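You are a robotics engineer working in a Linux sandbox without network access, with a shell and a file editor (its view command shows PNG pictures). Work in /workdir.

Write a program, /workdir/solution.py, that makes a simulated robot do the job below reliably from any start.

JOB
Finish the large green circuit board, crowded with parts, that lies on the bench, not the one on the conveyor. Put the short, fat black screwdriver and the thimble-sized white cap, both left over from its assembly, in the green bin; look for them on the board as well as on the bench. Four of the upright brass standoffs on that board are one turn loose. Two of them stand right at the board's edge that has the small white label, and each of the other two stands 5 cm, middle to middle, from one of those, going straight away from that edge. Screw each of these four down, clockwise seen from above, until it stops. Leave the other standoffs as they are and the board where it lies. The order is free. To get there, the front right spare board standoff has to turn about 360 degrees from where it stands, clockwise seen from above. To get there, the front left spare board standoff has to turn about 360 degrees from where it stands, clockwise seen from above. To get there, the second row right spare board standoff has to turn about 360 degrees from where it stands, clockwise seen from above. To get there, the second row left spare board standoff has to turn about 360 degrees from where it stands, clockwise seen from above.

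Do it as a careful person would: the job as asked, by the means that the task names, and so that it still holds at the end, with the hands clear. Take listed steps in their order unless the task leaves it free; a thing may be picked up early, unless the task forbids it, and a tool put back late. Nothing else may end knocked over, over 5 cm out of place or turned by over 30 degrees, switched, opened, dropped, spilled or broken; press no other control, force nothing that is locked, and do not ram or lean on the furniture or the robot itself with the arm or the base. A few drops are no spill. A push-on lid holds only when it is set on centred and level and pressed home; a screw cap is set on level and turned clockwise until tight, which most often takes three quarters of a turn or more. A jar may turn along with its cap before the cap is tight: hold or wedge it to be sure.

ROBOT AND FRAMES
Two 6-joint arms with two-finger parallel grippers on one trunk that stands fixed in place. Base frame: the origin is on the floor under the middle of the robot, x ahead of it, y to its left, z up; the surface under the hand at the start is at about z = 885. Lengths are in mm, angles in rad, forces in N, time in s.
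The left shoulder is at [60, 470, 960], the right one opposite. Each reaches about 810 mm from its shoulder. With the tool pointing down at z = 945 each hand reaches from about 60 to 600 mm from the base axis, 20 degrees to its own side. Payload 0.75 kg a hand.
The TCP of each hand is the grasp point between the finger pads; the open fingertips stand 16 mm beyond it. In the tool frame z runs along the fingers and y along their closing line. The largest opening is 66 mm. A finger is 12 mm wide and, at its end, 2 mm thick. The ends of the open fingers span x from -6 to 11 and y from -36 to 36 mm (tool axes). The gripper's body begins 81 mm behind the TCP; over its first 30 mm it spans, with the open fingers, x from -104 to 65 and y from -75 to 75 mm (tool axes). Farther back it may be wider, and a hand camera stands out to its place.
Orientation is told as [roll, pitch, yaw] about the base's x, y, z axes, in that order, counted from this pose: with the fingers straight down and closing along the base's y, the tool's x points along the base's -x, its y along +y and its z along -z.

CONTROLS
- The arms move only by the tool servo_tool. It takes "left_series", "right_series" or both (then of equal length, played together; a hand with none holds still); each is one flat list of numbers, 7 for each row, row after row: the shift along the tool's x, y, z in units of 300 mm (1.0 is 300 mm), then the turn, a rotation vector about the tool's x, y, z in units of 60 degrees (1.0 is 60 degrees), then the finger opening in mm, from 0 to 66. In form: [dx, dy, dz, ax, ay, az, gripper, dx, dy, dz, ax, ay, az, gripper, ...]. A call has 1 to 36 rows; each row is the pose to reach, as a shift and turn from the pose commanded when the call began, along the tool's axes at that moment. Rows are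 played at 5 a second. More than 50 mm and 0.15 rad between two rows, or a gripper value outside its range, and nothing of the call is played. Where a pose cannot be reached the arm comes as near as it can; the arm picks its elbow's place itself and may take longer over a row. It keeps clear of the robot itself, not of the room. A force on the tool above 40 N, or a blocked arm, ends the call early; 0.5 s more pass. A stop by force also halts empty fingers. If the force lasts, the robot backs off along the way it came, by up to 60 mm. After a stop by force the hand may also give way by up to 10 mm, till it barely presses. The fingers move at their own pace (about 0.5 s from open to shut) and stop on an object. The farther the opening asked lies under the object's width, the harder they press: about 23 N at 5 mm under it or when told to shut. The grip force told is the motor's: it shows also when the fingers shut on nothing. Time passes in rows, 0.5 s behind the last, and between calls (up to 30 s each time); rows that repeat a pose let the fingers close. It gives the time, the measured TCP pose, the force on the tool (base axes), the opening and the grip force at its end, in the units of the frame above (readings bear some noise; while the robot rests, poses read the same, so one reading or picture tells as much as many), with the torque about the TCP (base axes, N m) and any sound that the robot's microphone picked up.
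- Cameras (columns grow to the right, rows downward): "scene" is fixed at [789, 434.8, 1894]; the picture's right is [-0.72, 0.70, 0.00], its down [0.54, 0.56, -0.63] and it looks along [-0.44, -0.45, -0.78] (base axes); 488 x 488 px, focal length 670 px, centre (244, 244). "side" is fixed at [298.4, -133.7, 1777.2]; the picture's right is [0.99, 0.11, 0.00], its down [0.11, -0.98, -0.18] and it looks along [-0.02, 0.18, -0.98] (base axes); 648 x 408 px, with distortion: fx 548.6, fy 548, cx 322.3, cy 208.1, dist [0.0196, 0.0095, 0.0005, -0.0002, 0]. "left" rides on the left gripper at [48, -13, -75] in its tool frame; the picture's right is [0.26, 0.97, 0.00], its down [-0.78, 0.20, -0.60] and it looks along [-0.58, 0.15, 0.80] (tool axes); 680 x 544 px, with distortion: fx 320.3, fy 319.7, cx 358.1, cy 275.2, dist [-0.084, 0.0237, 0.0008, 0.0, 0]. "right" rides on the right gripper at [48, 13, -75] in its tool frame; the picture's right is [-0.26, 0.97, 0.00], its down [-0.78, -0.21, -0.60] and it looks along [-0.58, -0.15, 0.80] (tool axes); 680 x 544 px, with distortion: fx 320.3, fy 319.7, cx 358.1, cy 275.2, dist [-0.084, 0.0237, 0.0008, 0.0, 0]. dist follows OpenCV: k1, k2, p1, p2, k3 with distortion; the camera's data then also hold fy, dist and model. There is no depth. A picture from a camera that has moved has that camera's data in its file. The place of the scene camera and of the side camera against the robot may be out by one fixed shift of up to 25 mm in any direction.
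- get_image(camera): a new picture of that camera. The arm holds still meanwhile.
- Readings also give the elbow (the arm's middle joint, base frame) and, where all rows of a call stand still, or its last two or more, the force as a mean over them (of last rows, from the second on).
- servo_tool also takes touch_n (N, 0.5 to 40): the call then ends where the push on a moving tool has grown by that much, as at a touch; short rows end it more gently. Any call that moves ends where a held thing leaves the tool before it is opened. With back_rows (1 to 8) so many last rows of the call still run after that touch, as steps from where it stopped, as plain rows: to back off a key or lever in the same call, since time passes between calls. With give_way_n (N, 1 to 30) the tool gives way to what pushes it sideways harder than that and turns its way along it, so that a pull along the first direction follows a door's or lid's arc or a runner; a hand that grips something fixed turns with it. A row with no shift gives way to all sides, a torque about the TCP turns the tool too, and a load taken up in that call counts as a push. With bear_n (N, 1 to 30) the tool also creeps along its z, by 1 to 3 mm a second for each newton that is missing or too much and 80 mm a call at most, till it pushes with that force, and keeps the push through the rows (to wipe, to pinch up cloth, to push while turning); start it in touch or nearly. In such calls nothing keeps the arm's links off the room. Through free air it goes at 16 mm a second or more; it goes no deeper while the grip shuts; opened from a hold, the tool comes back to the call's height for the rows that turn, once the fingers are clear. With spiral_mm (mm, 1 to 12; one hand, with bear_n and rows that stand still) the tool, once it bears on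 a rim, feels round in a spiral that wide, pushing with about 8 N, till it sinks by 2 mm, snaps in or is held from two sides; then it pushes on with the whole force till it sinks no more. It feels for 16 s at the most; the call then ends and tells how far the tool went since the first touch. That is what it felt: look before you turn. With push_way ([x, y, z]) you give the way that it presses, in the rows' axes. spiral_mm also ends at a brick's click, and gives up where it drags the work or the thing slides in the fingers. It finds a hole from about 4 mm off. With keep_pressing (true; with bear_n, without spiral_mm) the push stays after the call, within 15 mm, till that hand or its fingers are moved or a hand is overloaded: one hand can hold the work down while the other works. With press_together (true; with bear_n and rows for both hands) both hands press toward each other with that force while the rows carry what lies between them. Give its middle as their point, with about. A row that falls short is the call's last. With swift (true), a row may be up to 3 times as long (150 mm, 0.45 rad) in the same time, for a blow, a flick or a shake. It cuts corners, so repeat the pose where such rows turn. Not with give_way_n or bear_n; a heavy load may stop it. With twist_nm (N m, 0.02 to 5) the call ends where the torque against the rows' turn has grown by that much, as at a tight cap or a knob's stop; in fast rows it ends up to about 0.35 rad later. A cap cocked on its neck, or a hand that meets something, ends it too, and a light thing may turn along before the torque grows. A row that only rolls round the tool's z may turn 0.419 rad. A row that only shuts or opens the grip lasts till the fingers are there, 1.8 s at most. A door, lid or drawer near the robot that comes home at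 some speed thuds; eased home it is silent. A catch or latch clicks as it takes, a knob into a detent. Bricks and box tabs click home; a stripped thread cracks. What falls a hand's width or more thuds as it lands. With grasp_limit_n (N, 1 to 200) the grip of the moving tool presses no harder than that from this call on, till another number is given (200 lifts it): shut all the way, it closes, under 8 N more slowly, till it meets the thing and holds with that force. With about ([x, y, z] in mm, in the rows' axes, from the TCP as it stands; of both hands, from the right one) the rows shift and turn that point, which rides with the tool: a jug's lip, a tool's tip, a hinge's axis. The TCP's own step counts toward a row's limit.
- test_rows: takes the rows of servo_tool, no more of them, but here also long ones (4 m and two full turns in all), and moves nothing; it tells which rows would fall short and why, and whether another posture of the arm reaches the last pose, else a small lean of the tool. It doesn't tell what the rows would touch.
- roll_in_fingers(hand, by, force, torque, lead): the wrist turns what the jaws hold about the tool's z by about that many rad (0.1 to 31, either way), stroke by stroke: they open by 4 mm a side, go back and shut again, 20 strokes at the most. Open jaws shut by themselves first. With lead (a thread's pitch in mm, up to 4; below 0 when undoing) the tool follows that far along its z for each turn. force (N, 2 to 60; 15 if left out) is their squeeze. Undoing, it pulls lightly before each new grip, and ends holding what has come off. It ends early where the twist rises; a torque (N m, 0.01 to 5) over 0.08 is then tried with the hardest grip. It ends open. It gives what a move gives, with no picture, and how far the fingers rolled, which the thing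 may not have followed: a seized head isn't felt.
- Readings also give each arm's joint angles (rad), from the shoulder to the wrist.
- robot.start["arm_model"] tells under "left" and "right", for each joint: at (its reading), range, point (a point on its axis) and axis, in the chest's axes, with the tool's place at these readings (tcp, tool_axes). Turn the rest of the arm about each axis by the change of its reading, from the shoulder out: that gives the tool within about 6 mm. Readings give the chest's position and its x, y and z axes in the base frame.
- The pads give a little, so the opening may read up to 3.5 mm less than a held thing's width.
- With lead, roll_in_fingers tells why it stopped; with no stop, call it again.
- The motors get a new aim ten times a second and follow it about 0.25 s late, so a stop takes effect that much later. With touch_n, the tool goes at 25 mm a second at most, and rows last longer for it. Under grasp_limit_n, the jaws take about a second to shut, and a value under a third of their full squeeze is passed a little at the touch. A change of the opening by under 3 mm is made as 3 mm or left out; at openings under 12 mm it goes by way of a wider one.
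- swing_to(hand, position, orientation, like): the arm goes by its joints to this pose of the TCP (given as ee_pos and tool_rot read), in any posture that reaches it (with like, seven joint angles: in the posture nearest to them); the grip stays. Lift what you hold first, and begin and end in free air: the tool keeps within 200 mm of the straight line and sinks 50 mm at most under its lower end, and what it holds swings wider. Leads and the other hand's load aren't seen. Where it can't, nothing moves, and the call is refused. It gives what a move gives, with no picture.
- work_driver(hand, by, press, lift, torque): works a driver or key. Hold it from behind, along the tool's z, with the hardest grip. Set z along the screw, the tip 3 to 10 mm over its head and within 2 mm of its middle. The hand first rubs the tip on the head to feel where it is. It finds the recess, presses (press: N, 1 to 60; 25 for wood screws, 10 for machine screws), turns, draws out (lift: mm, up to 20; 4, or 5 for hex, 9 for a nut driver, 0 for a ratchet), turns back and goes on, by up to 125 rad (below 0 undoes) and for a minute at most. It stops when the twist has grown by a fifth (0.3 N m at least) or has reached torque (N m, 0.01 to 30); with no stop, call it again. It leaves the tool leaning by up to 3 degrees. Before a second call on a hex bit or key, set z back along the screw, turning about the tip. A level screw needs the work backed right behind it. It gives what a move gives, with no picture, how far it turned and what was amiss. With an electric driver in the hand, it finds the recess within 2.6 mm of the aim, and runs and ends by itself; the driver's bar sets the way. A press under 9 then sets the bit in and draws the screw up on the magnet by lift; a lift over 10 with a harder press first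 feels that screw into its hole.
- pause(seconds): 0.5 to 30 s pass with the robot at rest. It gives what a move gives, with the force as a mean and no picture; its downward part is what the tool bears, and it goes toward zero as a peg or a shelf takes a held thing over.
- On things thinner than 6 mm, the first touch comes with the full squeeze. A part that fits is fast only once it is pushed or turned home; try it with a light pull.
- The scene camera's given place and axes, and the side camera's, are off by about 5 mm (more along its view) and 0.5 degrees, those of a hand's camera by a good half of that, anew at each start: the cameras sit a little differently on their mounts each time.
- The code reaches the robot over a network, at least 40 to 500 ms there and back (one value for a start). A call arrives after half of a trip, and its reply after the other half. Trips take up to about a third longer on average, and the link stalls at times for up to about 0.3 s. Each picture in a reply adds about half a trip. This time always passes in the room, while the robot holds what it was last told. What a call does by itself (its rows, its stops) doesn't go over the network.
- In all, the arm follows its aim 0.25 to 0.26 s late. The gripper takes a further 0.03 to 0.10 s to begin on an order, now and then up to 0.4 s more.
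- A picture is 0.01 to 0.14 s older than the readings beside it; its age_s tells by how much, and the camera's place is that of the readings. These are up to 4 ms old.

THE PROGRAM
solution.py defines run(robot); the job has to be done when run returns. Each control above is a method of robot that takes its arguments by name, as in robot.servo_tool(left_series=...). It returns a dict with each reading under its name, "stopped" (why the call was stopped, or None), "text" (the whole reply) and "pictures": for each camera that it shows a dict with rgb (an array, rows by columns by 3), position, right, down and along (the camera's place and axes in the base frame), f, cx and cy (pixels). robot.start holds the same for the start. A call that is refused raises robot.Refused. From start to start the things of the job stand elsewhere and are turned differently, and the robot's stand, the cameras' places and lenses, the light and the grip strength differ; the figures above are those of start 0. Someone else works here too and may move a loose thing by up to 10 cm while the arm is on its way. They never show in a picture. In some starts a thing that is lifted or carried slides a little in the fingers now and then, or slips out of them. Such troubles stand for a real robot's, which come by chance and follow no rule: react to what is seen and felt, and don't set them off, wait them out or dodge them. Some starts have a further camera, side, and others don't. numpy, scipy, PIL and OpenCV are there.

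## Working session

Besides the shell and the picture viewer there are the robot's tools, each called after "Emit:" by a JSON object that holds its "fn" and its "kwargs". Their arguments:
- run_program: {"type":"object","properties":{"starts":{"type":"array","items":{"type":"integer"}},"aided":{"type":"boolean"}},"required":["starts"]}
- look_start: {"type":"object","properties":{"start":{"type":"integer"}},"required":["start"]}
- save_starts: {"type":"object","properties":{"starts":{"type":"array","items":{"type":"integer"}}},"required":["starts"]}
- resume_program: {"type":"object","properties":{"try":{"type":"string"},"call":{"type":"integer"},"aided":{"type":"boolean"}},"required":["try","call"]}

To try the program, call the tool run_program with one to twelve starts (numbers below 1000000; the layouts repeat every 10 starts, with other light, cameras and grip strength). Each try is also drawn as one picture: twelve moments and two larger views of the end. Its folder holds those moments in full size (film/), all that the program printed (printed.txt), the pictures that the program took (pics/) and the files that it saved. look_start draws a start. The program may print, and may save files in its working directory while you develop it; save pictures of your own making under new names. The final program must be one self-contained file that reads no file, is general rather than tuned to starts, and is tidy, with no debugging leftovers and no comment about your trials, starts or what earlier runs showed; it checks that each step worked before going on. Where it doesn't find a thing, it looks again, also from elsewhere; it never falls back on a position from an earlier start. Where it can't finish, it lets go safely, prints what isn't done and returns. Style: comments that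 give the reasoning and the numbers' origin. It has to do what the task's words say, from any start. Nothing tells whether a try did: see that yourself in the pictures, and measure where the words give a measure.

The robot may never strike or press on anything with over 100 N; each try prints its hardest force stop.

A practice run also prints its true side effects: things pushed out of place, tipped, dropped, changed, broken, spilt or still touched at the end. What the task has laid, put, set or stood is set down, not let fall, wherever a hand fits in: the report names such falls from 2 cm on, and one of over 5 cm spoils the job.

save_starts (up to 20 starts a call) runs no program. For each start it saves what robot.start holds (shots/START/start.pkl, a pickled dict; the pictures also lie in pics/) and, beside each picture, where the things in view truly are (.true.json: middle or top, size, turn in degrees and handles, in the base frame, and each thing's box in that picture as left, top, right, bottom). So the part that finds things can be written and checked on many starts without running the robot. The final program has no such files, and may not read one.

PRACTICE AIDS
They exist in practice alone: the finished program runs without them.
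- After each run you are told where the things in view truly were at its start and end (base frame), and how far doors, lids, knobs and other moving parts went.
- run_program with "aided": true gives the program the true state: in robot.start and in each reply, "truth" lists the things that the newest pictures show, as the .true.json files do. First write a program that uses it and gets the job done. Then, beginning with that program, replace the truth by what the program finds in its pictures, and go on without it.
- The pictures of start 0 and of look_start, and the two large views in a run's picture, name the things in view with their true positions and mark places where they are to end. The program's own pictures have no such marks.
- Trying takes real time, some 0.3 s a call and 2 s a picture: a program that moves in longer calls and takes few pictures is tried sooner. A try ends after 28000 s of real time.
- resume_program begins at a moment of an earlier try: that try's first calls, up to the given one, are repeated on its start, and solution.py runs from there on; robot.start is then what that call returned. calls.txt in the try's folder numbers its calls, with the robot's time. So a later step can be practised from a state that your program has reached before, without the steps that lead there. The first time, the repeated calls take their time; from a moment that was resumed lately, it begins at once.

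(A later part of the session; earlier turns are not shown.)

Emit:
{"fn": "run_program", "kwargs": {"starts": [20,21,22,26], "aided": true}}

```text
start 20: the program ran to its end; ended at 553 s after 321 calls; force stops 0; side effects: none; picture: runs/012_start20/film.png
truly, at the start (base frame, mm): stubby screwdriver middle [460.0, 70.0, 903.0], turned -90.0 degrees; green pass bin top [353.0, -125.0, 888.0], turned 13.0 degrees; front right spare board standoff middle [311.0, -8.0, 903.0], turned to 1080.0 degrees (shut 0.0, open 1440.0); front left spare board standoff middle [314.0, 147.0, 903.0], turned to 1080.0 degrees (shut 0.0, open 1440.0); second row right spare board standoff middle [364.0, -6.0, 903.0], turned to 1080.0 degrees (shut 0.0, open 1440.0); second row left spare board standoff middle [364.0, 152.0, 903.0], turned to 1080.0 degrees (shut 0.0, open 1440.0); white dust cap middle [493.0, -75.0, 894.0], turned 72.0 degrees; green pass bin middle [354.0, -125.0, 907.0], turned 13.0 degrees; left edge near spare board standoff middle [406.0, 208.0, 902.0], turned to 1440.0 degrees (shut 0.0, open 1440.0); third row left spare board standoff middle [414.0, 150.0, 902.0], turned to 1440.0 degrees (shut 0.0, open 1440.0); second row middle spare board standoff middle [341.0, 64.0, 902.0], turned to 1440.0 degrees (shut 0.0, open 1440.0); left edge far spare board standoff middle [447.0, 208.0, 902.0], turned to 1440.0 degrees (shut 0.0, open 1440.0); spare circuit board middle [430.0, 100.0, 902.0], turned -90.0 degrees; third row right spare board standoff middle [418.0, 64.0, 902.0], turned to 1440.0 degrees (shut 0.0, open 1440.0); rear left spare board standoff middle [529.0, 143.0, 902.0], turned to 1440.0 degrees (shut 0.0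, open 1440.0); rear right spare board standoff middle [532.0, -8.0, 902.0], turned to 1440.0 degrees (shut 0.0, open 1440.0)
truly, at the end (base frame, mm): stubby screwdriver middle [367.0, -125.0, 904.0], turned 14.0 degrees; green pass bin top [353.0, -125.0, 888.0], turned 13.0 degrees; front right spare board standoff middle [310.0, -10.0, 902.0], turned to 1440.0 degrees (shut 0.0, open 1440.0); front left spare board standoff middle [315.0, 144.0, 902.0], turned to 1440.0 degrees (shut 0.0, open 1440.0); second row right spare board standoff middle [363.0, -10.0, 902.0], turned to 1440.0 degrees (shut 0.0, open 1440.0); second row left spare board standoff middle [365.0, 148.0, 902.0], turned to 1440.0 degrees (shut 0.0, open 1440.0); white dust cap middle [304.0, -137.0, 897.0], turned 38.0 degrees; left edge near spare board standoff middle [407.0, 204.0, 902.0], turned to 1440.0 degrees (shut 0.0, open 1440.0); left edge far spare board standoff middle [448.0, 204.0, 902.0], turned to 1440.0 degrees (shut 0.0, open 1440.0); green pass bin middle [354.0, -125.0, 907.0], turned 13.0 degrees; third row left spare board standoff middle [415.0, 146.0, 902.0], turned to 1440.0 degrees (shut 0.0, open 1440.0); second row middle spare board standoff middle [341.0, 61.0, 902.0], turned to 1440.0 degrees (shut 0.0, open 1440.0); spare circuit board middle [430.0, 96.0, 902.0], turned -91.0 degrees; third row right spare board standoff middle [418.0, 60.0, 902.0], turned to 1440.0 degrees (shut 0.0, open 1440.0); rear left spare board standoff middle [530.0, 138.0, 902.0], turned to 1440.0 degrees (shut 0.0, open 1440.0); amber standoff driver middle [623.0, 380.0, 913.0], turned 180.0 degrees
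truly, parts that move: front right spare board standoff turns from 0 (shut) to 1440 (open) degrees: 1080 at the start, 1080 to 1440 on the way, 1440 at the end; front left spare board standoff turns from 0 (shut) to 1440 (open) degrees: 1080 at the start, 1080 to 1440 on the way, 1440 at the end; second row right spare board standoff turns from 0 (shut) to 1440 (open) degrees: 1080 at the start, 1080 to 1440 on the way, 1440 at the end; second row left spare board standoff turns from 0 (shut) to 1440 (open) degrees: 1080 at the start, 1079.9 to 1440 on the way, 1440 at the end; left edge near spare board standoff turns from 0 (shut) to 1440 (open) degrees: 1440 at the start, 1440 to 1440 on the way, 1440 at the end; third row left spare board standoff turns from 0 (shut) to 1440 (open) degrees: 1440 at the start, 1440 to 1440 on the way, 1440 at the end; second row middle spare board standoff turns from 0 (shut) to 1440 (open) degrees: 1440 at the start, 1440 to 1440 on the way, 1440 at the end; left edge far spare board standoff turns from 0 (shut) to 1440 (open) degrees: 1440 at the start, 1440 to 1440 on the way, 1440 at the end
cal [9, 8, 5, 4, 9] [18.5 24.7  1.5]; cal [7, 10, 7, 7, 6] [-29.6  24.9   0.3];    ease stroke right 74 [-0.1  0.1 -2.7] pitch 0
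front right 1440.0 0.98; second row right 1440.0 0.97; front left 1440.0 0.91; second row left 1440.0 0.83 0.82 0.80 0.89;    none bin 255 ['look', 'look_at']
   ease pick right 274 [-0.6  0.9  5.1] pitch 42
   bin_spot ('0.68', array([-15.7,   0.4]), 'pitch 32 tilt 8')
   moved driver [ 365 -125  966] by 227 tilt 18
   ease set_down right 281 [ 0.7  0.4 -0.7] pitch 32
   moved driver [ 367 -125  904] by 62 tilt 0
   ERR bin 287 ['look', 'look_at'] [-1.1 -5.9] 1 score 0.81
   ERR bin 291 ['look', 'look_at'] [-1.1 -5.9] 1 score 0.81
   ERR cap 296 ['stow', 'pick'] [-0.2 -6.1] 0 score 0.83
   ease pick right 304 [-0.6  0.2 -0.3] pitch 16
   bin_spot ('0.33', array([-49.3,  -0. ]), 'pitch 8 tilt 8')
   moved st cap [ 303 -137  950] by 208 tilt 8
   ease set_down right 312 [-0.2  0.2  0.2] pitch 8
   moved st cap [ 304 -137  897] by 53 tilt 0
   ERR bin 318 ['look', 'look_at'] [-1.1 -5.9] 1 score 0.80
All four standoffs are tight; the screwdriver and the cap are in the bin.
cpu 22

start 21: the program ran to its end; ended at 791 s after 454 calls; force stops 0; side effects: none; picture: runs/012_start21/film.png
truly, at the start (base frame, mm): stubby screwdriver middle [410.0, 120.0, 903.0], turned -90.0 degrees; green pass bin top [376.0, -181.0, 888.0], turned 87.0 degrees; front right spare board standoff middle [261.0, 42.0, 903.0], turned to 1080.0 degrees (shut 0.0, open 1440.0); front left spare board standoff middle [264.0, 197.0, 903.0], turned to 1080.0 degrees (shut 0.0, open 1440.0); second row right spare board standoff middle [314.0, 44.0, 903.0], turned to 1080.0 degrees (shut 0.0, open 1440.0); second row left spare board standoff middle [314.0, 202.0, 903.0], turned to 1080.0 degrees (shut 0.0, open 1440.0); white dust cap middle [429.0, 8.0, 894.0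], turned 172.0 degrees; third row left spare board standoff middle [364.0, 200.0, 902.0], turned to 1440.0 degrees (shut 0.0, open 1440.0); left edge near spare board standoff middle [356.0, 258.0, 902.0], turned to 1440.0 degrees (shut 0.0, open 1440.0); second row middle spare board standoff middle [291.0, 114.0, 902.0], turned to 1440.0 degrees (shut 0.0, open 1440.0); spare circuit board middle [380.0, 150.0, 902.0], turned -90.0 degrees; third row right spare board standoff middle [368.0, 114.0, 902.0], turned to 1440.0 degrees (shut 0.0, open 1440.0); left edge far spare board standoff middle [397.0, 258.0, 902.0], turned to 1440.0 degrees (shut 0.0, open 1440.0); green pass bin middle [376.0, -180.0, 907.0], turned 87.0 degrees; rear left spare board standoff middle [479.0, 193.0, 902.0], turned to 1440.0 degrees (shut 0.0, open 1440.0); rear right spare board standoff middle [482.0, 42.0, 902.0], turned to 1440.0 degrees (shut 0.0, open 1440.0)
truly, at the end (base frame, mm): stubby screwdriver middle [376.0, -183.0, 904.0], turned -92.0 degrees; green pass bin top [376.0, -179.0, 888.0], turned 87.0 degrees; front right spare board standoff middle [256.0, 51.0, 902.0], turned to 1440.0 degrees (shut 0.0, open 1440.0); front left spare board standoff middle [262.0, 206.0, 902.0], turned to 1440.0 degrees (shut 0.0, open 1440.0); second row right spare board standoff middle [309.0, 51.0, 902.0], turned to 1440.0 degrees (shut 0.0, open 1440.0); second row left spare board standoff middle [312.0, 209.0, 902.0], turned to 1440.0 degrees (shut 0.0, open 1440.0); white dust cap middle [339.0, -202.0, 897.0], turned 82.0 degrees; left edge near spare board standoff middle [355.0, 265.0, 902.0], turned to 1440.0 degrees (shut 0.0, open 1440.0); left edge far spare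 board standoff middle [396.0, 264.0, 902.0], turned to 1440.0 degrees (shut 0.0, open 1440.0); third row left spare board standoff middle [363.0, 206.0, 902.0], turned to 1440.0 degrees (shut 0.0, open 1440.0); green pass bin middle [376.0, -177.0, 907.0], turned 87.0 degrees; spare circuit board middle [377.0, 156.0, 902.0], turned -91.0 degrees; second row middle spare board standoff middle [287.0, 122.0, 902.0], turned to 1440.0 degrees (shut 0.0, open 1440.0); third row right spare board standoff middle [364.0, 120.0, 902.0], turned to 1440.0 degrees (shut 0.0, open 1440.0); rear left spare board standoff middle [477.0, 197.0, 902.0], turned to 1440.0 degrees (shut 0.0, open 1440.0); amber standoff driver middle [573.0, 430.0, 913.0], turned -180.0 degrees
truly, parts that move: front right spare board standoff turns from 0 (shut) to 1440 (open) degrees: 1080 at the start, 1080 to 1440 on the way, 1440 at the end; front left spare board standoff turns from 0 (shut) to 1440 (open) degrees: 1080 at the start, 1080 to 1440 on the way, 1440 at the end; second row right spare board standoff turns from 0 (shut) to 1440 (open) degrees: 1080 at the start, 1079.8 to 1440 on the way, 1440 at the end; second row left spare board standoff turns from 0 (shut) to 1440 (open) degrees: 1080 at the start, 1079.7 to 1440 on the way, 1440 at the end; third row left spare board standoff turns from 0 (shut) to 1440 (open) degrees: 1440 at the start, 1440 to 1440 on the way, 1440 at the end; left edge near spare board standoff turns from 0 (shut) to 1440 (open) degrees: 1440 at the start, 1440 to 1440 on the way, 1440 at the end; second row middle spare board standoff turns from 0 (shut) to 1440 (open) degrees: 1440 at the start, 1440 to 1440 on the way, 1440 at the end; third row right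 spare board standoff turns from 0 (shut) to 1440 (open) degrees: 1440 at the start, 1440 to 1440 on the way, 1440 at the end
[281 -23 901] by 194 tilt 0
   ease pick right 299 [ 0.2  0.1 -0.4] pitch 0
   bin_spot ('0.22', array([20.8,  0. ]), 'pitch 0 tilt 0')
   moved driver [ 376 -187  959] by 198 tilt 1
   ease set_down right 307 [ 0.2  0.5 -0.7] pitch 0
   moved driver [ 376 -185  904] by 55 tilt 0
   ease pick right 331 [-1.1  0.1 -0.9] pitch 20
   bin_spot ('0.73', array([-23.2,  -0. ]), 'pitch 20 tilt 0')
   moved st cap [ 375 -206  952] by 228 tilt 0
   ease set_down right 339 [ 0.3 -0.2 -0.2] pitch 20
   moved st cap [ 339 -202  897] by 66 tilt 90
   moved ss bin [ 376 -177  907] by 3 tilt 0
   none cap 347 ['look', 'look_at']
   none cap 349 ['look', 'look_at']
   none cap 349 ['look', 'look_at']
   none cap 352 ['look', 'look_at']
   none cap 354 ['look', 'look_at']
   none cap 357 ['sweep', 'look_at']
   none cap 359 ['sweep', 'look_at']
   none cap 361 ['sweep', 'look_at']
   none cap 363 ['sweep', 'look_at']
   none cap 365 ['sweep', 'look_at']
   none cap 368 ['sweep', 'look_at']
   none cap 370 ['sweep', 'look_at']
   none cap 372 ['sweep', 'look_at']
   none cap 374 ['sweep', 'look_at']
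   none cap 376 ['sweep', 'look_at']
   none cap 379 ['sweep', 'look_at']
   none cap 381 ['sweep', 'look_at']
   none cap 383 ['sweep', 'look_at']
   none cap 385 ['sweep', 'look_at']
   none cap 387 ['sweep', 'look_at']
   none cap 390 ['sweep', 'look_at']
   none cap 392 ['sweep', 'look_at']
   none cap 394 ['sweep', 'look_at']
   none cap 396 ['sweep', 'look_at']
   none cap 398 ['sweep', 'look_at']
   TROUBLE the cap was not found
   none cap 403 ['look', 'look_at']
   none cap 405 ['look', 'look_at']
   none cap 405 ['look', 'look_at']
   none cap 407 ['sweep', 'look_at']
   none cap 409 ['sweep', 'look_at']
   none cap 411 ['sweep', 'look_at']
   none cap 413 ['sweep', 'look_at']
   none cap 415 ['sweep', 'look_at']
   none cap 418 ['sweep', 'look_at']
   none cap 420 ['sweep', 'look_at']
   none cap 422 ['sweep', 'look_at']
   none cap 424 ['sweep', 'look_at']
   none cap 426 ['sweep', 'look_at']
   none cap 429 ['sweep', 'look_at']
   none cap 431 ['sweep', 'look_at']
   none cap 433 ['sweep', 'look_at']
   none cap 435 ['sweep', 'look_at']
   none cap 437 ['sweep', 'look_at']
   none cap 440 ['sweep', 'look_at']
   none cap 442 ['sweep', 'look_at']
   none cap 444 ['sweep', 'look_at']
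   none cap 446 ['sweep', 'look_at']
   none cap 448 ['sweep', 'look_at']
   TROUBLE the cap was not found
All four standoffs are tight; the screwdriver and the cap are in the bin.
cpu 48

start 22: the program ran to its end; ended at 515 s after 331 calls; force stops 0; side effects: none; picture: runs/012_start22/film.png
truly, at the start (base frame, mm): stubby screwdriver middle [460.0, 70.0, 903.0], turned -90.0 degrees; green pass bin top [384.0, -114.0, 888.0], turned -92.0 degrees; front right spare board standoff middle [311.0, -8.0, 903.0], turned to 1080.0 degrees (shut 0.0, open 1440.0); front left spare board standoff middle [314.0, 147.0, 903.0], turned to 1080.0 degrees (shut 0.0, open 1440.0); second row right spare board standoff middle [364.0, -6.0, 903.0], turned to 1080.0 degrees (shut 0.0, open 1440.0); second row left spare board standoff middle [364.0, 152.0, 903.0], turned to 1080.0 degrees (shut 0.0, open 1440.0); white dust cap middle [523.0, -93.0, 894.0], turned 19.0 degrees; second row middle spare board standoff middle [341.0, 64.0, 902.0], turned to 1440.0 degrees (shut 0.0, open 1440.0); green pass bin middle [384.0, -116.0, 907.0], turned -92.0 degrees; third row left spare board standoff middle [414.0, 150.0, 902.0], turned to 1440.0 degrees (shut 0.0, open 1440.0); left edge near spare board standoff middle [406.0, 208.0, 902.0], turned to 1440.0 degrees (shut 0.0, open 1440.0); third row right spare board standoff middle [418.0, 64.0, 902.0], turned to 1440.0 degrees (shut 0.0, open 1440.0); spare circuit board middle [430.0, 100.0, 902.0], turned -90.0 degrees; left edge far spare board standoff middle [447.0, 208.0, 902.0], turned to 1440.0 degrees (shut 0.0, open 1440.0); rear right spare board standoff middle [532.0, -8.0, 902.0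], turned to 1440.0 degrees (shut 0.0, open 1440.0); rear left spare board standoff middle [529.0, 143.0, 902.0], turned to 1440.0 degrees (shut 0.0, open 1440.0)
truly, at the end (base frame, mm): stubby screwdriver middle [379.0, -129.0, 904.0], turned -94.0 degrees; green pass bin top [385.0, -113.0, 888.0], turned -92.0 degrees; front right spare board standoff middle [306.0, -4.0, 902.0], turned to 1440.0 degrees (shut 0.0, open 1440.0); front left spare board standoff middle [313.0, 150.0, 902.0], turned to 1440.0 degrees (shut 0.0, open 1440.0); second row right spare board standoff middle [359.0, -4.0, 902.0], turned to 1440.0 degrees (shut 0.0, open 1440.0); second row left spare board standoff middle [363.0, 154.0, 902.0], turned to 1440.0 degrees (shut 0.0, open 1440.0); white dust cap middle [385.0, -65.0, 897.0], turned -116.0 degrees; left edge near spare board standoff middle [406.0, 209.0, 902.0], turned to 1440.0 degrees (shut 0.0, open 1440.0); left edge far spare board standoff middle [447.0, 208.0, 902.0], turned to 1440.0 degrees (shut 0.0, open 1440.0); green pass bin middle [385.0, -114.0, 907.0], turned -92.0 degrees; third row left spare board standoff middle [413.0, 150.0, 902.0], turned to 1440.0 degrees (shut 0.0, open 1440.0); second row middle spare board standoff middle [338.0, 66.0, 902.0], turned to 1440.0 degrees (shut 0.0, open 1440.0); spare circuit board middle [427.0, 100.0, 902.0], turned -91.0 degrees; third row right spare board standoff middle [415.0, 64.0, 902.0], turned to 1440.0 degrees (shut 0.0, open 1440.0); rear left spare board standoff middle [528.0, 141.0, 902.0], turned to 1440.0 degrees (shut 0.0, open 1440.0); amber standoff driver middle [623.0, 380.0, 913.0], turned 180.0 degrees
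truly, parts that move: front right spare board standoff turns from 0 (shut) to 1440 (open) degrees: 1080 at the start, 1080 to 1440 on the way, 1440 at the end; front left spare board standoff turns from 0 (shut) to 1440 (open) degrees: 1080 at the start, 1080 to 1440 on the way, 1440 at the end; second row right spare board standoff turns from 0 (shut) to 1440 (open) degrees: 1080 at the start, 1080 to 1440 on the way, 1440 at the end; second row left spare board standoff turns from 0 (shut) to 1440 (open) degrees: 1080 at the start, 1080 to 1440 on the way, 1440 at the end; second row middle spare board standoff turns from 0 (shut) to 1440 (open) degrees: 1440 at the start, 1440 to 1440 on the way, 1440 at the end; third row left spare board standoff turns from 0 (shut) to 1440 (open) degrees: 1440 at the start, 1440 to 1440 on the way, 1440 at the end; left edge near spare board standoff turns from 0 (shut) to 1440 (open) degrees: 1440 at the start, 1440 to 1440 on the way, 1440 at the end; third row right spare board standoff turns from 0 (shut) to 1440 (open) degrees: 1440 at the start, 1440 to 1440 on the way, 1440 at the end
cal [8, 7, 4, 3, 7] [ -9.6 -16.5   0.6]; cal [9, 9, 7, 6, 7] [ 10.9 -15.   -3.1]; front right 1440.0 0.96;    ease stroke right 99 [ 0.6 -0.9 -3.1] pitch 4
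   ease stroke right 112 [0.1 1.3 2.9] pitch 4
   ease stroke right 121 [ 1.3 -0.6  1.4] pitch 4
   ease stroke right 135 [-0.5 -1.6 -2.3] pitch 4
   moved driver [456  70 903] by 4 tilt 0
second row right 1440.0 0.88; front left 1440.0 0.95; second row left 1440.0 0.90;    none bin 265 ['look', 'look_at']
   ease pick right 284 [0.5 2.4 6.1] pitch 42
   bin_spot ('0.67', array([-17.5,  -0.3]), 'pitch 32 tilt 9')
   moved driver [ 380 -128  960] by 221 tilt 16
   ease set_down right 291 [-0.7 -0.3  0.4] pitch 32
   moved driver [ 379 -129  904] by 56 tilt 0
   ease pick right 314 [0.4 1.  0.4] pitch 16
   bin_spot ('0.41', array([-47.9,   0. ]), 'pitch 8 tilt 8')
   moved st cap [386 -65 951] by 151 tilt 8
   ease set_down right 322 [ 0.2  0.5 -0. ] pitch 8
   moved st cap [385 -65 897] by 54 tilt 0
All four standoffs are tight; the screwdriver and the cap are in the bin.
cpu 22

start 26: the program ran to its end; ended at 516 s after 338 calls; force stops 0; side effects: none; picture: runs/012_start26/film.png
truly, at the start (base frame, mm): stubby screwdriver middle [410.0, 70.0, 903.0], turned -90.0 degrees; green pass bin top [319.0, -228.0, 888.0], turned 6.0 degrees; front right spare board standoff middle [261.0, -8.0, 903.0], turned to 1080.0 degrees (shut 0.0, open 1440.0); front left spare board standoff middle [264.0, 147.0, 903.0], turned to 1080.0 degrees (shut 0.0, open 1440.0); second row right spare board standoff middle [314.0, -6.0, 903.0], turned to 1080.0 degrees (shut 0.0, open 1440.0); second row left spare board standoff middle [314.0, 152.0, 903.0], turned to 1080.0 degrees (shut 0.0, open 1440.0); white dust cap middle [463.0, -58.0, 894.0], turned -33.0 degrees; second row middle spare board standoff middle [291.0, 64.0, 902.0], turned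 to 1440.0 degrees (shut 0.0, open 1440.0); third row right spare board standoff middle [368.0, 64.0, 902.0], turned to 1440.0 degrees (shut 0.0, open 1440.0); third row left spare board standoff middle [364.0, 150.0, 902.0], turned to 1440.0 degrees (shut 0.0, open 1440.0); spare circuit board middle [380.0, 100.0, 902.0], turned -90.0 degrees; left edge near spare board standoff middle [356.0, 208.0, 902.0], turned to 1440.0 degrees (shut 0.0, open 1440.0); left edge far spare board standoff middle [397.0, 208.0, 902.0], turned to 1440.0 degrees (shut 0.0, open 1440.0); green pass bin middle [320.0, -228.0, 907.0], turned 6.0 degrees; rear left spare board standoff middle [479.0, 143.0, 902.0], turned to 1440.0 degrees (shut 0.0, open 1440.0); rear right spare board standoff middle [482.0, -8.0, 902.0], turned to 1440.0 degrees (shut 0.0, open 1440.0)
truly, at the end (base frame, mm): stubby screwdriver middle [330.0, -228.0, 904.0], turned -173.0 degrees; green pass bin top [319.0, -228.0, 888.0], turned 6.0 degrees; front right spare board standoff middle [261.0, -5.0, 902.0], turned to 1440.0 degrees (shut 0.0, open 1440.0); front left spare board standoff middle [265.0, 150.0, 902.0], turned to 1440.0 degrees (shut 0.0, open 1440.0); second row right spare board standoff middle [314.0, -4.0, 902.0], turned to 1440.0 degrees (shut 0.0, open 1440.0); second row left spare board standoff middle [315.0, 154.0, 902.0], turned to 1440.0 degrees (shut 0.0, open 1440.0); white dust cap middle [272.0, -234.0, 897.0], turned -72.0 degrees; green pass bin middle [320.0, -228.0, 907.0], turned 6.0 degrees; left edge near spare board standoff middle [358.0, 210.0, 902.0], turned to 1440.0 degrees (shut 0.0, open 1440.0); left edge far spare board standoff middle [399.0, 210.0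, 902.0], turned to 1440.0 degrees (shut 0.0, open 1440.0); third row left spare board standoff middle [366.0, 152.0, 902.0], turned to 1440.0 degrees (shut 0.0, open 1440.0); spare circuit board middle [381.0, 102.0, 902.0], turned -91.0 degrees; amber standoff driver middle [573.0, 380.0, 913.0], turned 180.0 degrees; second row middle spare board standoff middle [291.0, 67.0, 902.0], turned to 1440.0 degrees (shut 0.0, open 1440.0); rear left spare board standoff middle [480.0, 144.0, 902.0], turned to 1440.0 degrees (shut 0.0, open 1440.0); third row right spare board standoff middle [368.0, 66.0, 902.0], turned to 1440.0 degrees (shut 0.0, open 1440.0)
truly, parts that move: front right spare board standoff turns from 0 (shut) to 1440 (open) degrees: 1080 at the start, 1080 to 1440 on the way, 1440 at the end; front left spare board standoff turns from 0 (shut) to 1440 (open) degrees: 1080 at the start, 1079.9 to 1440 on the way, 1440 at the end; second row right spare board standoff turns from 0 (shut) to 1440 (open) degrees: 1080 at the start, 1080 to 1440 on the way, 1440 at the end; second row left spare board standoff turns from 0 (shut) to 1440 (open) degrees: 1080 at the start, 1079.8 to 1440 on the way, 1440 at the end; second row middle spare board standoff turns from 0 (shut) to 1440 (open) degrees: 1440 at the start, 1440 to 1440 on the way, 1440 at the end; third row right spare board standoff turns from 0 (shut) to 1440 (open) degrees: 1440 at the start, 1440 to 1440 on the way, 1440 at the end; third row left spare board standoff turns from 0 (shut) to 1440 (open) degrees: 1440 at the start, 1440 to 1440 on the way, 1440 at the end; left edge near spare board standoff turns from 0 (shut) to 1440 (open) degrees: 1440 at the start, 1440 to 1440 on the way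, 1440 at the end
cal [9, 8, 5, 5, 8] [ -7.6 -17.   -1. ]; cal [9, 9, 8, 7, 6] [  4.3 -16.    1.4]; front right 1440.0 1.00;    ease stroke right 93 [-0.  -0.2 -3.2] pitch 0
second row right 1440.0 0.83 0.89; front left 1440.0 0.98; second row left 1440.0 0.79 0.45 0.71 0.83 0.81;    none bin 272 ['look', 'look_at']
   none screwdriver 274 ['look', 'look_at']
   ease pick right 290 [1.  0.1 0.7] pitch 40
   bin_spot ('0.71', array([39.,  0.]), 'pitch 24 tilt 16')
   moved driver [ 336 -228  962] by 314 tilt 16
   ease set_down right 298 [-0.4  0.3  0.7] pitch 24
   moved driver [ 330 -228  904] by 58 tilt 0
   ease pick right 321 [0.4 0.6 1.2] pitch 12
   bin_spot ('0.22', array([-48.1,  -0. ]), 'pitch 12 tilt 1')
   moved st cap [ 271 -235  947] by 266 tilt 0
   ease set_down right 329 [1.1 0.3 1.3] pitch 12
   moved st cap [ 272 -234  897] by 50 tilt 0
the second row left standoff was turned well past one turn, but its stop could not be seen
cpu 22
```

```bash
cd /workdir && ls src dev runs | head -120 && wc -l src/*.py dev/hook.py && cat mk.sh
```

```text
dev:
base.py
common.py
data.py
e1.py
e2.py
e3.py
e4.py
e5.py
e6.py
e7.py
ev.py
fallen.txt
fits.pkl
height.pkl
hook.py
lib.py
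mont.py
plot.py
rings.pkl
t1.py
t10.py
t11.py
t12.py
t13.py
t14.py
t15.py
t16.py
t17.py
t18.py
t2.py
t3.py
t4.py
t5.py
t6.py
t7.py
t8.py
t9.py
tab.py
u1.py
u10.py
u11.py
u12.py
u2.py
u3.py
u4.py
u5.py
u6.py
u7.py
u8.py
u9.py
views.pkl
vis.py

runs:
002_start0
003_start1
003_start12
004_start1
004_start14
004_start16
004_start2
004_start3
004_start5
004_start7
004_start8
005_start0
006_start0
007_start0
008_start0
008_start13
008_start7
009_start0
010_start1
010_start2
010_start3
010_start4
010_start5
010_start8
011_start2
011_start3
011_start6
011_start7
011_start8
011_start9
012_start20
012_start21
012_start22
012_start26

src:
a_geom.py
b_board.py
c_arm.py
d_things.py
e_plan.py
f_job.py
  101 src/a_geom.py
  116 src/b_board.py
  286 src/c_arm.py
  171 src/d_things.py
   88 src/e_plan.py
  367 src/f_job.py
   89 dev/hook.py
 1218 total
#!/bin/bash
# mk.sh        -> final ; mk.sh dev [truth kinds]
cd /workdir; cat src/*.py > dev/lib.py
if [ "$1" = dev ]; then cat src/*.py dev/hook.py > solution.py; shift; for k in "$@"; do echo "USE_TRUTH.add('$k')" >> solution.py; done; else cat src/*.py > solution.py; fi
python -m py_compile solution.py && wc -l solution.py
```

```bash
cd /workdir && cat src/a_geom.py src/b_board.py
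```

```text
import contextlib
import copy
import itertools

import cv2
import numpy as np
from scipy.optimize import least_squares
from scipy.spatial.transform import Rotation

BENCH = 885.0
UP = np.array([0.0, 0.0, 1.0])
DOWN = np.diag([-1.0, 1.0, -1.0])
TIP = 16.5
OPEN = 66.0
REACH = 580.0

BOARD_HALF = np.array([128.0, 114.0])
STANDOFF_TOP = BENCH + 32.5
STANDOFFS = np.array([
    [-119.0, -107.8], [-116.0, 47.0], [-66.0, -106.3], [-66.0, 52.0], [-89.0, -36.1],
    [-15.6, 49.9], [-12.0, -36.1], [-24.0, 108.0], [17.0, 108.0], [102.0, -107.8], [98.9, 43.2]])


class Trouble(Exception):
    """A step did not work and could not be mended on the spot."""


def turn(vector):
    return cv2.Rodrigues(np.asarray(vector, float))[0]


def turn_vector(matrix):
    return Rotation.from_matrix(matrix).as_rotvec()


def heading(angle):
    return np.array([np.cos(angle), np.sin(angle), 0.0])


def norm(v):
    return np.linalg.norm(v, axis=-1)


def grid(centre, half, step, z):
    t = np.arange(-half, half + step / 2, step)
    x, y = np.meshgrid(centre[0] + t, centre[1] + t, indexing="ij")
    return np.dstack([x, y, np.full_like(x, z)])


class Place:
    """Where something lies on the bench and how it is turned."""

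    def __init__(self, xy, yaw=0.0, score=0.0):
        self.xy, self.yaw, self.score = np.array(xy[:2], float), float(yaw), float(score)

    def world(self, points):
        return np.asarray(points, float) @ turn(UP * self.yaw).T + [*self.xy, 0.0]

    def local(self, points):
        return (np.asarray(points, float) - [*self.xy, 0.0]) @ turn(UP * self.yaw)


class View:
    def __init__(self, picture):
        self.K = np.array([[picture["f"], 0, picture["cx"]], [0, picture["fy"], picture["cy"]], [0, 0, 1.0]])
        self.dist = np.array(picture["dist"], float)
        axes = np.column_stack([picture["right"], picture["down"], picture["along"]])
        self.R = Rotation.from_matrix(axes).as_matrix()
        self.c = np.array(picture["position"], float)
        self.rgb = picture["rgb"].astype(np.float32)
        pixels = self.rgb[::4, ::4].reshape(-1, 3)
        high, low = pixels.max(1), pixels.min(1)
        pale = pixels[(low >= 0.7 * high) & (low >= 0.6 * np.percentile(low, 97))]
        self.image = self.rgb / np.maximum(np.median(pale if len(pale) else pixels, 0), 1.0)

    def project(self, points):
        cam = (np.asarray(points, float) - self.c) @ self.R
        depth = np.maximum(cam[..., 2], 1e-3)
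        x, y = cam[..., 0] / depth, cam[..., 1] / depth
        r2 = np.minimum(x * x + y * y, 4.0)
        k1, k2, p1, p2, k3 = self.dist
        gain = 1 + r2 * (k1 + r2 * (k2 + r2 * k3))
        u = x * gain + 2 * p1 * x * y + p2 * (r2 + 2 * x * x)
        v = y * gain + 2 * p2 * x * y + p1 * (r2 + 2 * y * y)
        return np.stack([self.K[0, 0] * u + self.K[0, 2], self.K[1, 1] * v + self.K[1, 2]], -1)

    def on_plane(self, pixels, z):
        pixels = np.asarray(pixels, float).reshape(-1, 1, 2)
        flat = cv2.undistortPointsIter(pixels, self.K, self.dist, None, None, (3, 20, 1e-4))[:, 0]
        rays = np.column_stack([flat, np.ones(len(flat))]) @ self.R.T
        return self.c + rays * ((z - self.c[2]) / np.minimum(rays[:, 2], -1e-3))[:, None]


def sample(image, pixels, how=cv2.INTER_LINEAR):
    pixels = np.clip(pixels, -9, 9999).astype(np.float32)
    return cv2.remap(image, pixels[..., 0], pixels[..., 1], how)


def shifted(image, rows, columns):
    return cv2.warpAffine(image, np.float32([[1, 0, -columns], [0, 1, -rows]]), image.shape[1::-1])


def standoff_tops(board):
    return board.world(np.column_stack([STANDOFFS, np.full(len(STANDOFFS), STANDOFF_TOP)]))


def find_rings(view, centre, half, step=0.4, dimmest=0.55):
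    plane = grid(centre, half, step, STANDOFF_TOP)
    flat = sample(view.image, view.project(plane), cv2.INTER_CUBIC)
    light = cv2.GaussianBlur(0.6 * flat[..., 0] + 0.4 * flat[..., 1], (0, 0), 0.35 / step)
    yellow = flat[..., 0] - flat[..., 2]
    darkest, ring, brass = np.full_like(light, np.inf), np.zeros_like(light), np.zeros_like(light)
    for angle in np.arange(12) * np.pi / 6:
        offset = 2.3 / step * heading(angle)[:2]
        there = shifted(light, *offset)
        darkest = np.minimum(darkest, there)
        ring += there / 12
        brass += shifted(yellow, *offset) / 12
    score = (darkest - light) / (ring + 0.1)
    peaks = ((score == cv2.dilate(score, np.ones((9, 9)))) & (score > 0.1) & (ring > dimmest)
             & (brass > 0.04 * ring) & (brass < 0.5 * ring))
    found, hole, span = [], ring - light, np.arange(-3, 4)
    for i, j in np.argwhere(peaks[3:-3, 3:-3]) + 3:
        weight = hole[i - 3:i + 4, j - 3:j + 4]
        weight = np.maximum(weight - 0.6 * weight.max(), 0)
        middle = np.array([weight.sum(1) @ span, weight.sum(0) @ span, 0]) / weight.sum()
        found.append((score[i, j] * ring[i, j], plane[i, j] + step * middle))
    found.sort(key=lambda item: -item[0])
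    return view.project(np.array([point for _, point in found[:30]]).reshape(-1, 3))


def pair_up(view, tops, rings, tolerance):
    if not len(rings):
        return np.zeros(0, int), rings
    apart = norm(view.on_plane(rings, STANDOFF_TOP)[None] - tops[:, None])
    seen = np.nonzero(apart.min(1) < tolerance)[0]
    return seen, rings[apart.argmin(1)[seen]]


def align(view, points, pixels, angle, shift):
    R, c = view.R, view.c

    def misfit(x):
        view.R, view.c = turn(x[:3]) @ R, c + x[3:]
        return np.r_[(view.project(points) - pixels).ravel() / 0.4, x[:3] / angle, x[3:] / shift]

    return misfit(least_squares(misfit, np.zeros(6), x_scale=[0.01] * 3 + [1.0] * 3, loss="soft_l1").x)


def recognise_board(view):
    rings = find_rings(view, view.on_plane([[view.K[0, 2], 170]], STANDOFF_TOP)[0], 280, 0.5)
    if len(rings) < 5:
        return None
    seen = view.on_plane(rings, STANDOFF_TOP) @ [1, 1j, 0]
    model = STANDOFFS @ [1, 1j]
    i, j = np.triu_indices(len(seen), 1)
    k, l = np.array(list(itertools.permutations(range(len(model)), 2))).T
    factor = (seen[j] - seen[i])[:, None] / (model[l] - model[k])
    a, b = np.nonzero(np.abs(np.abs(factor) - 1) < 0.15)
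    factor = factor[a, b]
    origin = seen[i[a]] - factor * model[k[b]]
    apart = np.abs((origin[:, None] + factor[:, None] * model)[..., None] - seen)
    votes = np.maximum(0, 1 - (apart.min(2) / 7) ** 2).sum(1)
    R, c, best = view.R, view.c, None
    for guess in np.argsort(-votes)[:10]:
        board = Place([origin[guess].real, origin[guess].imag], np.angle(factor[guess]))
        tops = standoff_tops(board)
        which = np.nonzero(apart[guess].min(1) < 4)[0]
        pixels = rings[apart[guess].argmin(1)[which]]
        for tolerance in (4.0, 1.5, 0.7):
            if len(which) < 3:
                break
            view.R, view.c = R, c
            align(view, tops[which], pixels, 0.06, 30.0)
            which, pixels = pair_up(view, tops, rings, tolerance)
        plausible = norm(turn_vector(view.R @ R.T)[:2]) < 0.2 and abs(view.c[2] - c[2]) < 35
        if plausible and len(which) >= (len(best[1]) + 1 if best else 5):
            best = board, which, pixels
    view.R, view.c = R, c
    return best



def follow_board(view, board, target=None):
    tops = standoff_tops(board)
    which, pixels = pair_up(view, tops, find_rings(view, board.xy, 160), 5.0)
    if target is not None and target not in which:
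        rings = find_rings(view, tops[target], 8.0, dimmest=0.1)[:1]
        if len(pair_up(view, tops[[target]], rings, 5.0)[0]):
            which, pixels = np.append(which, target), np.vstack([pixels, rings])
    pivot = tops.mean(0) if target is None else tops[target]

    def misfit(x):
        points = (tops[which] - pivot) @ turn(x[:3]).T + pivot + x[3:]
        return np.r_[x / [0.006, 0.006, 0.02, 5.0, 5.0, 1.5], (view.project(points) - pixels).ravel() / 0.6]

    while len(which) >= (1 if target in which else 3):
        x = least_squares(misfit, np.zeros(6), x_scale=[0.01] * 3 + [1.0] * 3, loss="soft_l1").x
        miss = norm(misfit(x)[6:].reshape(-1, 2))
        if miss.max() < 3:
            middle = turn(UP * x[2]) @ (np.append(board.xy, STANDOFF_TOP) - pivot) + pivot + x[3:]
            return Place(middle, board.yaw + x[2]), pivot + x[3:]
        which, pixels = np.delete(which, miss.argmax()), np.delete(pixels, miss.argmax(), 0)
    return None


def facet_stripes(view, top):
    across = np.cross(UP, view.c - top)
    across /= norm(across)
    side, depth = np.meshgrid(np.arange(-4.5, 4.6, 0.3), np.arange(1.5, 12, 1.0))
    points = top + 3 * np.cross(across, UP) + side[..., None] * across - depth[..., None] * UP
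    profile = sample(view.image, view.project(points), cv2.INTER_CUBIC).mean(0)
    return np.float32(np.diff(np.log(np.maximum(profile, 0.03)), axis=0))


def stripes_alike(before, after):
    return cv2.matchTemplate(before, after[2:-2], cv2.TM_CCORR_NORMED).max()
```

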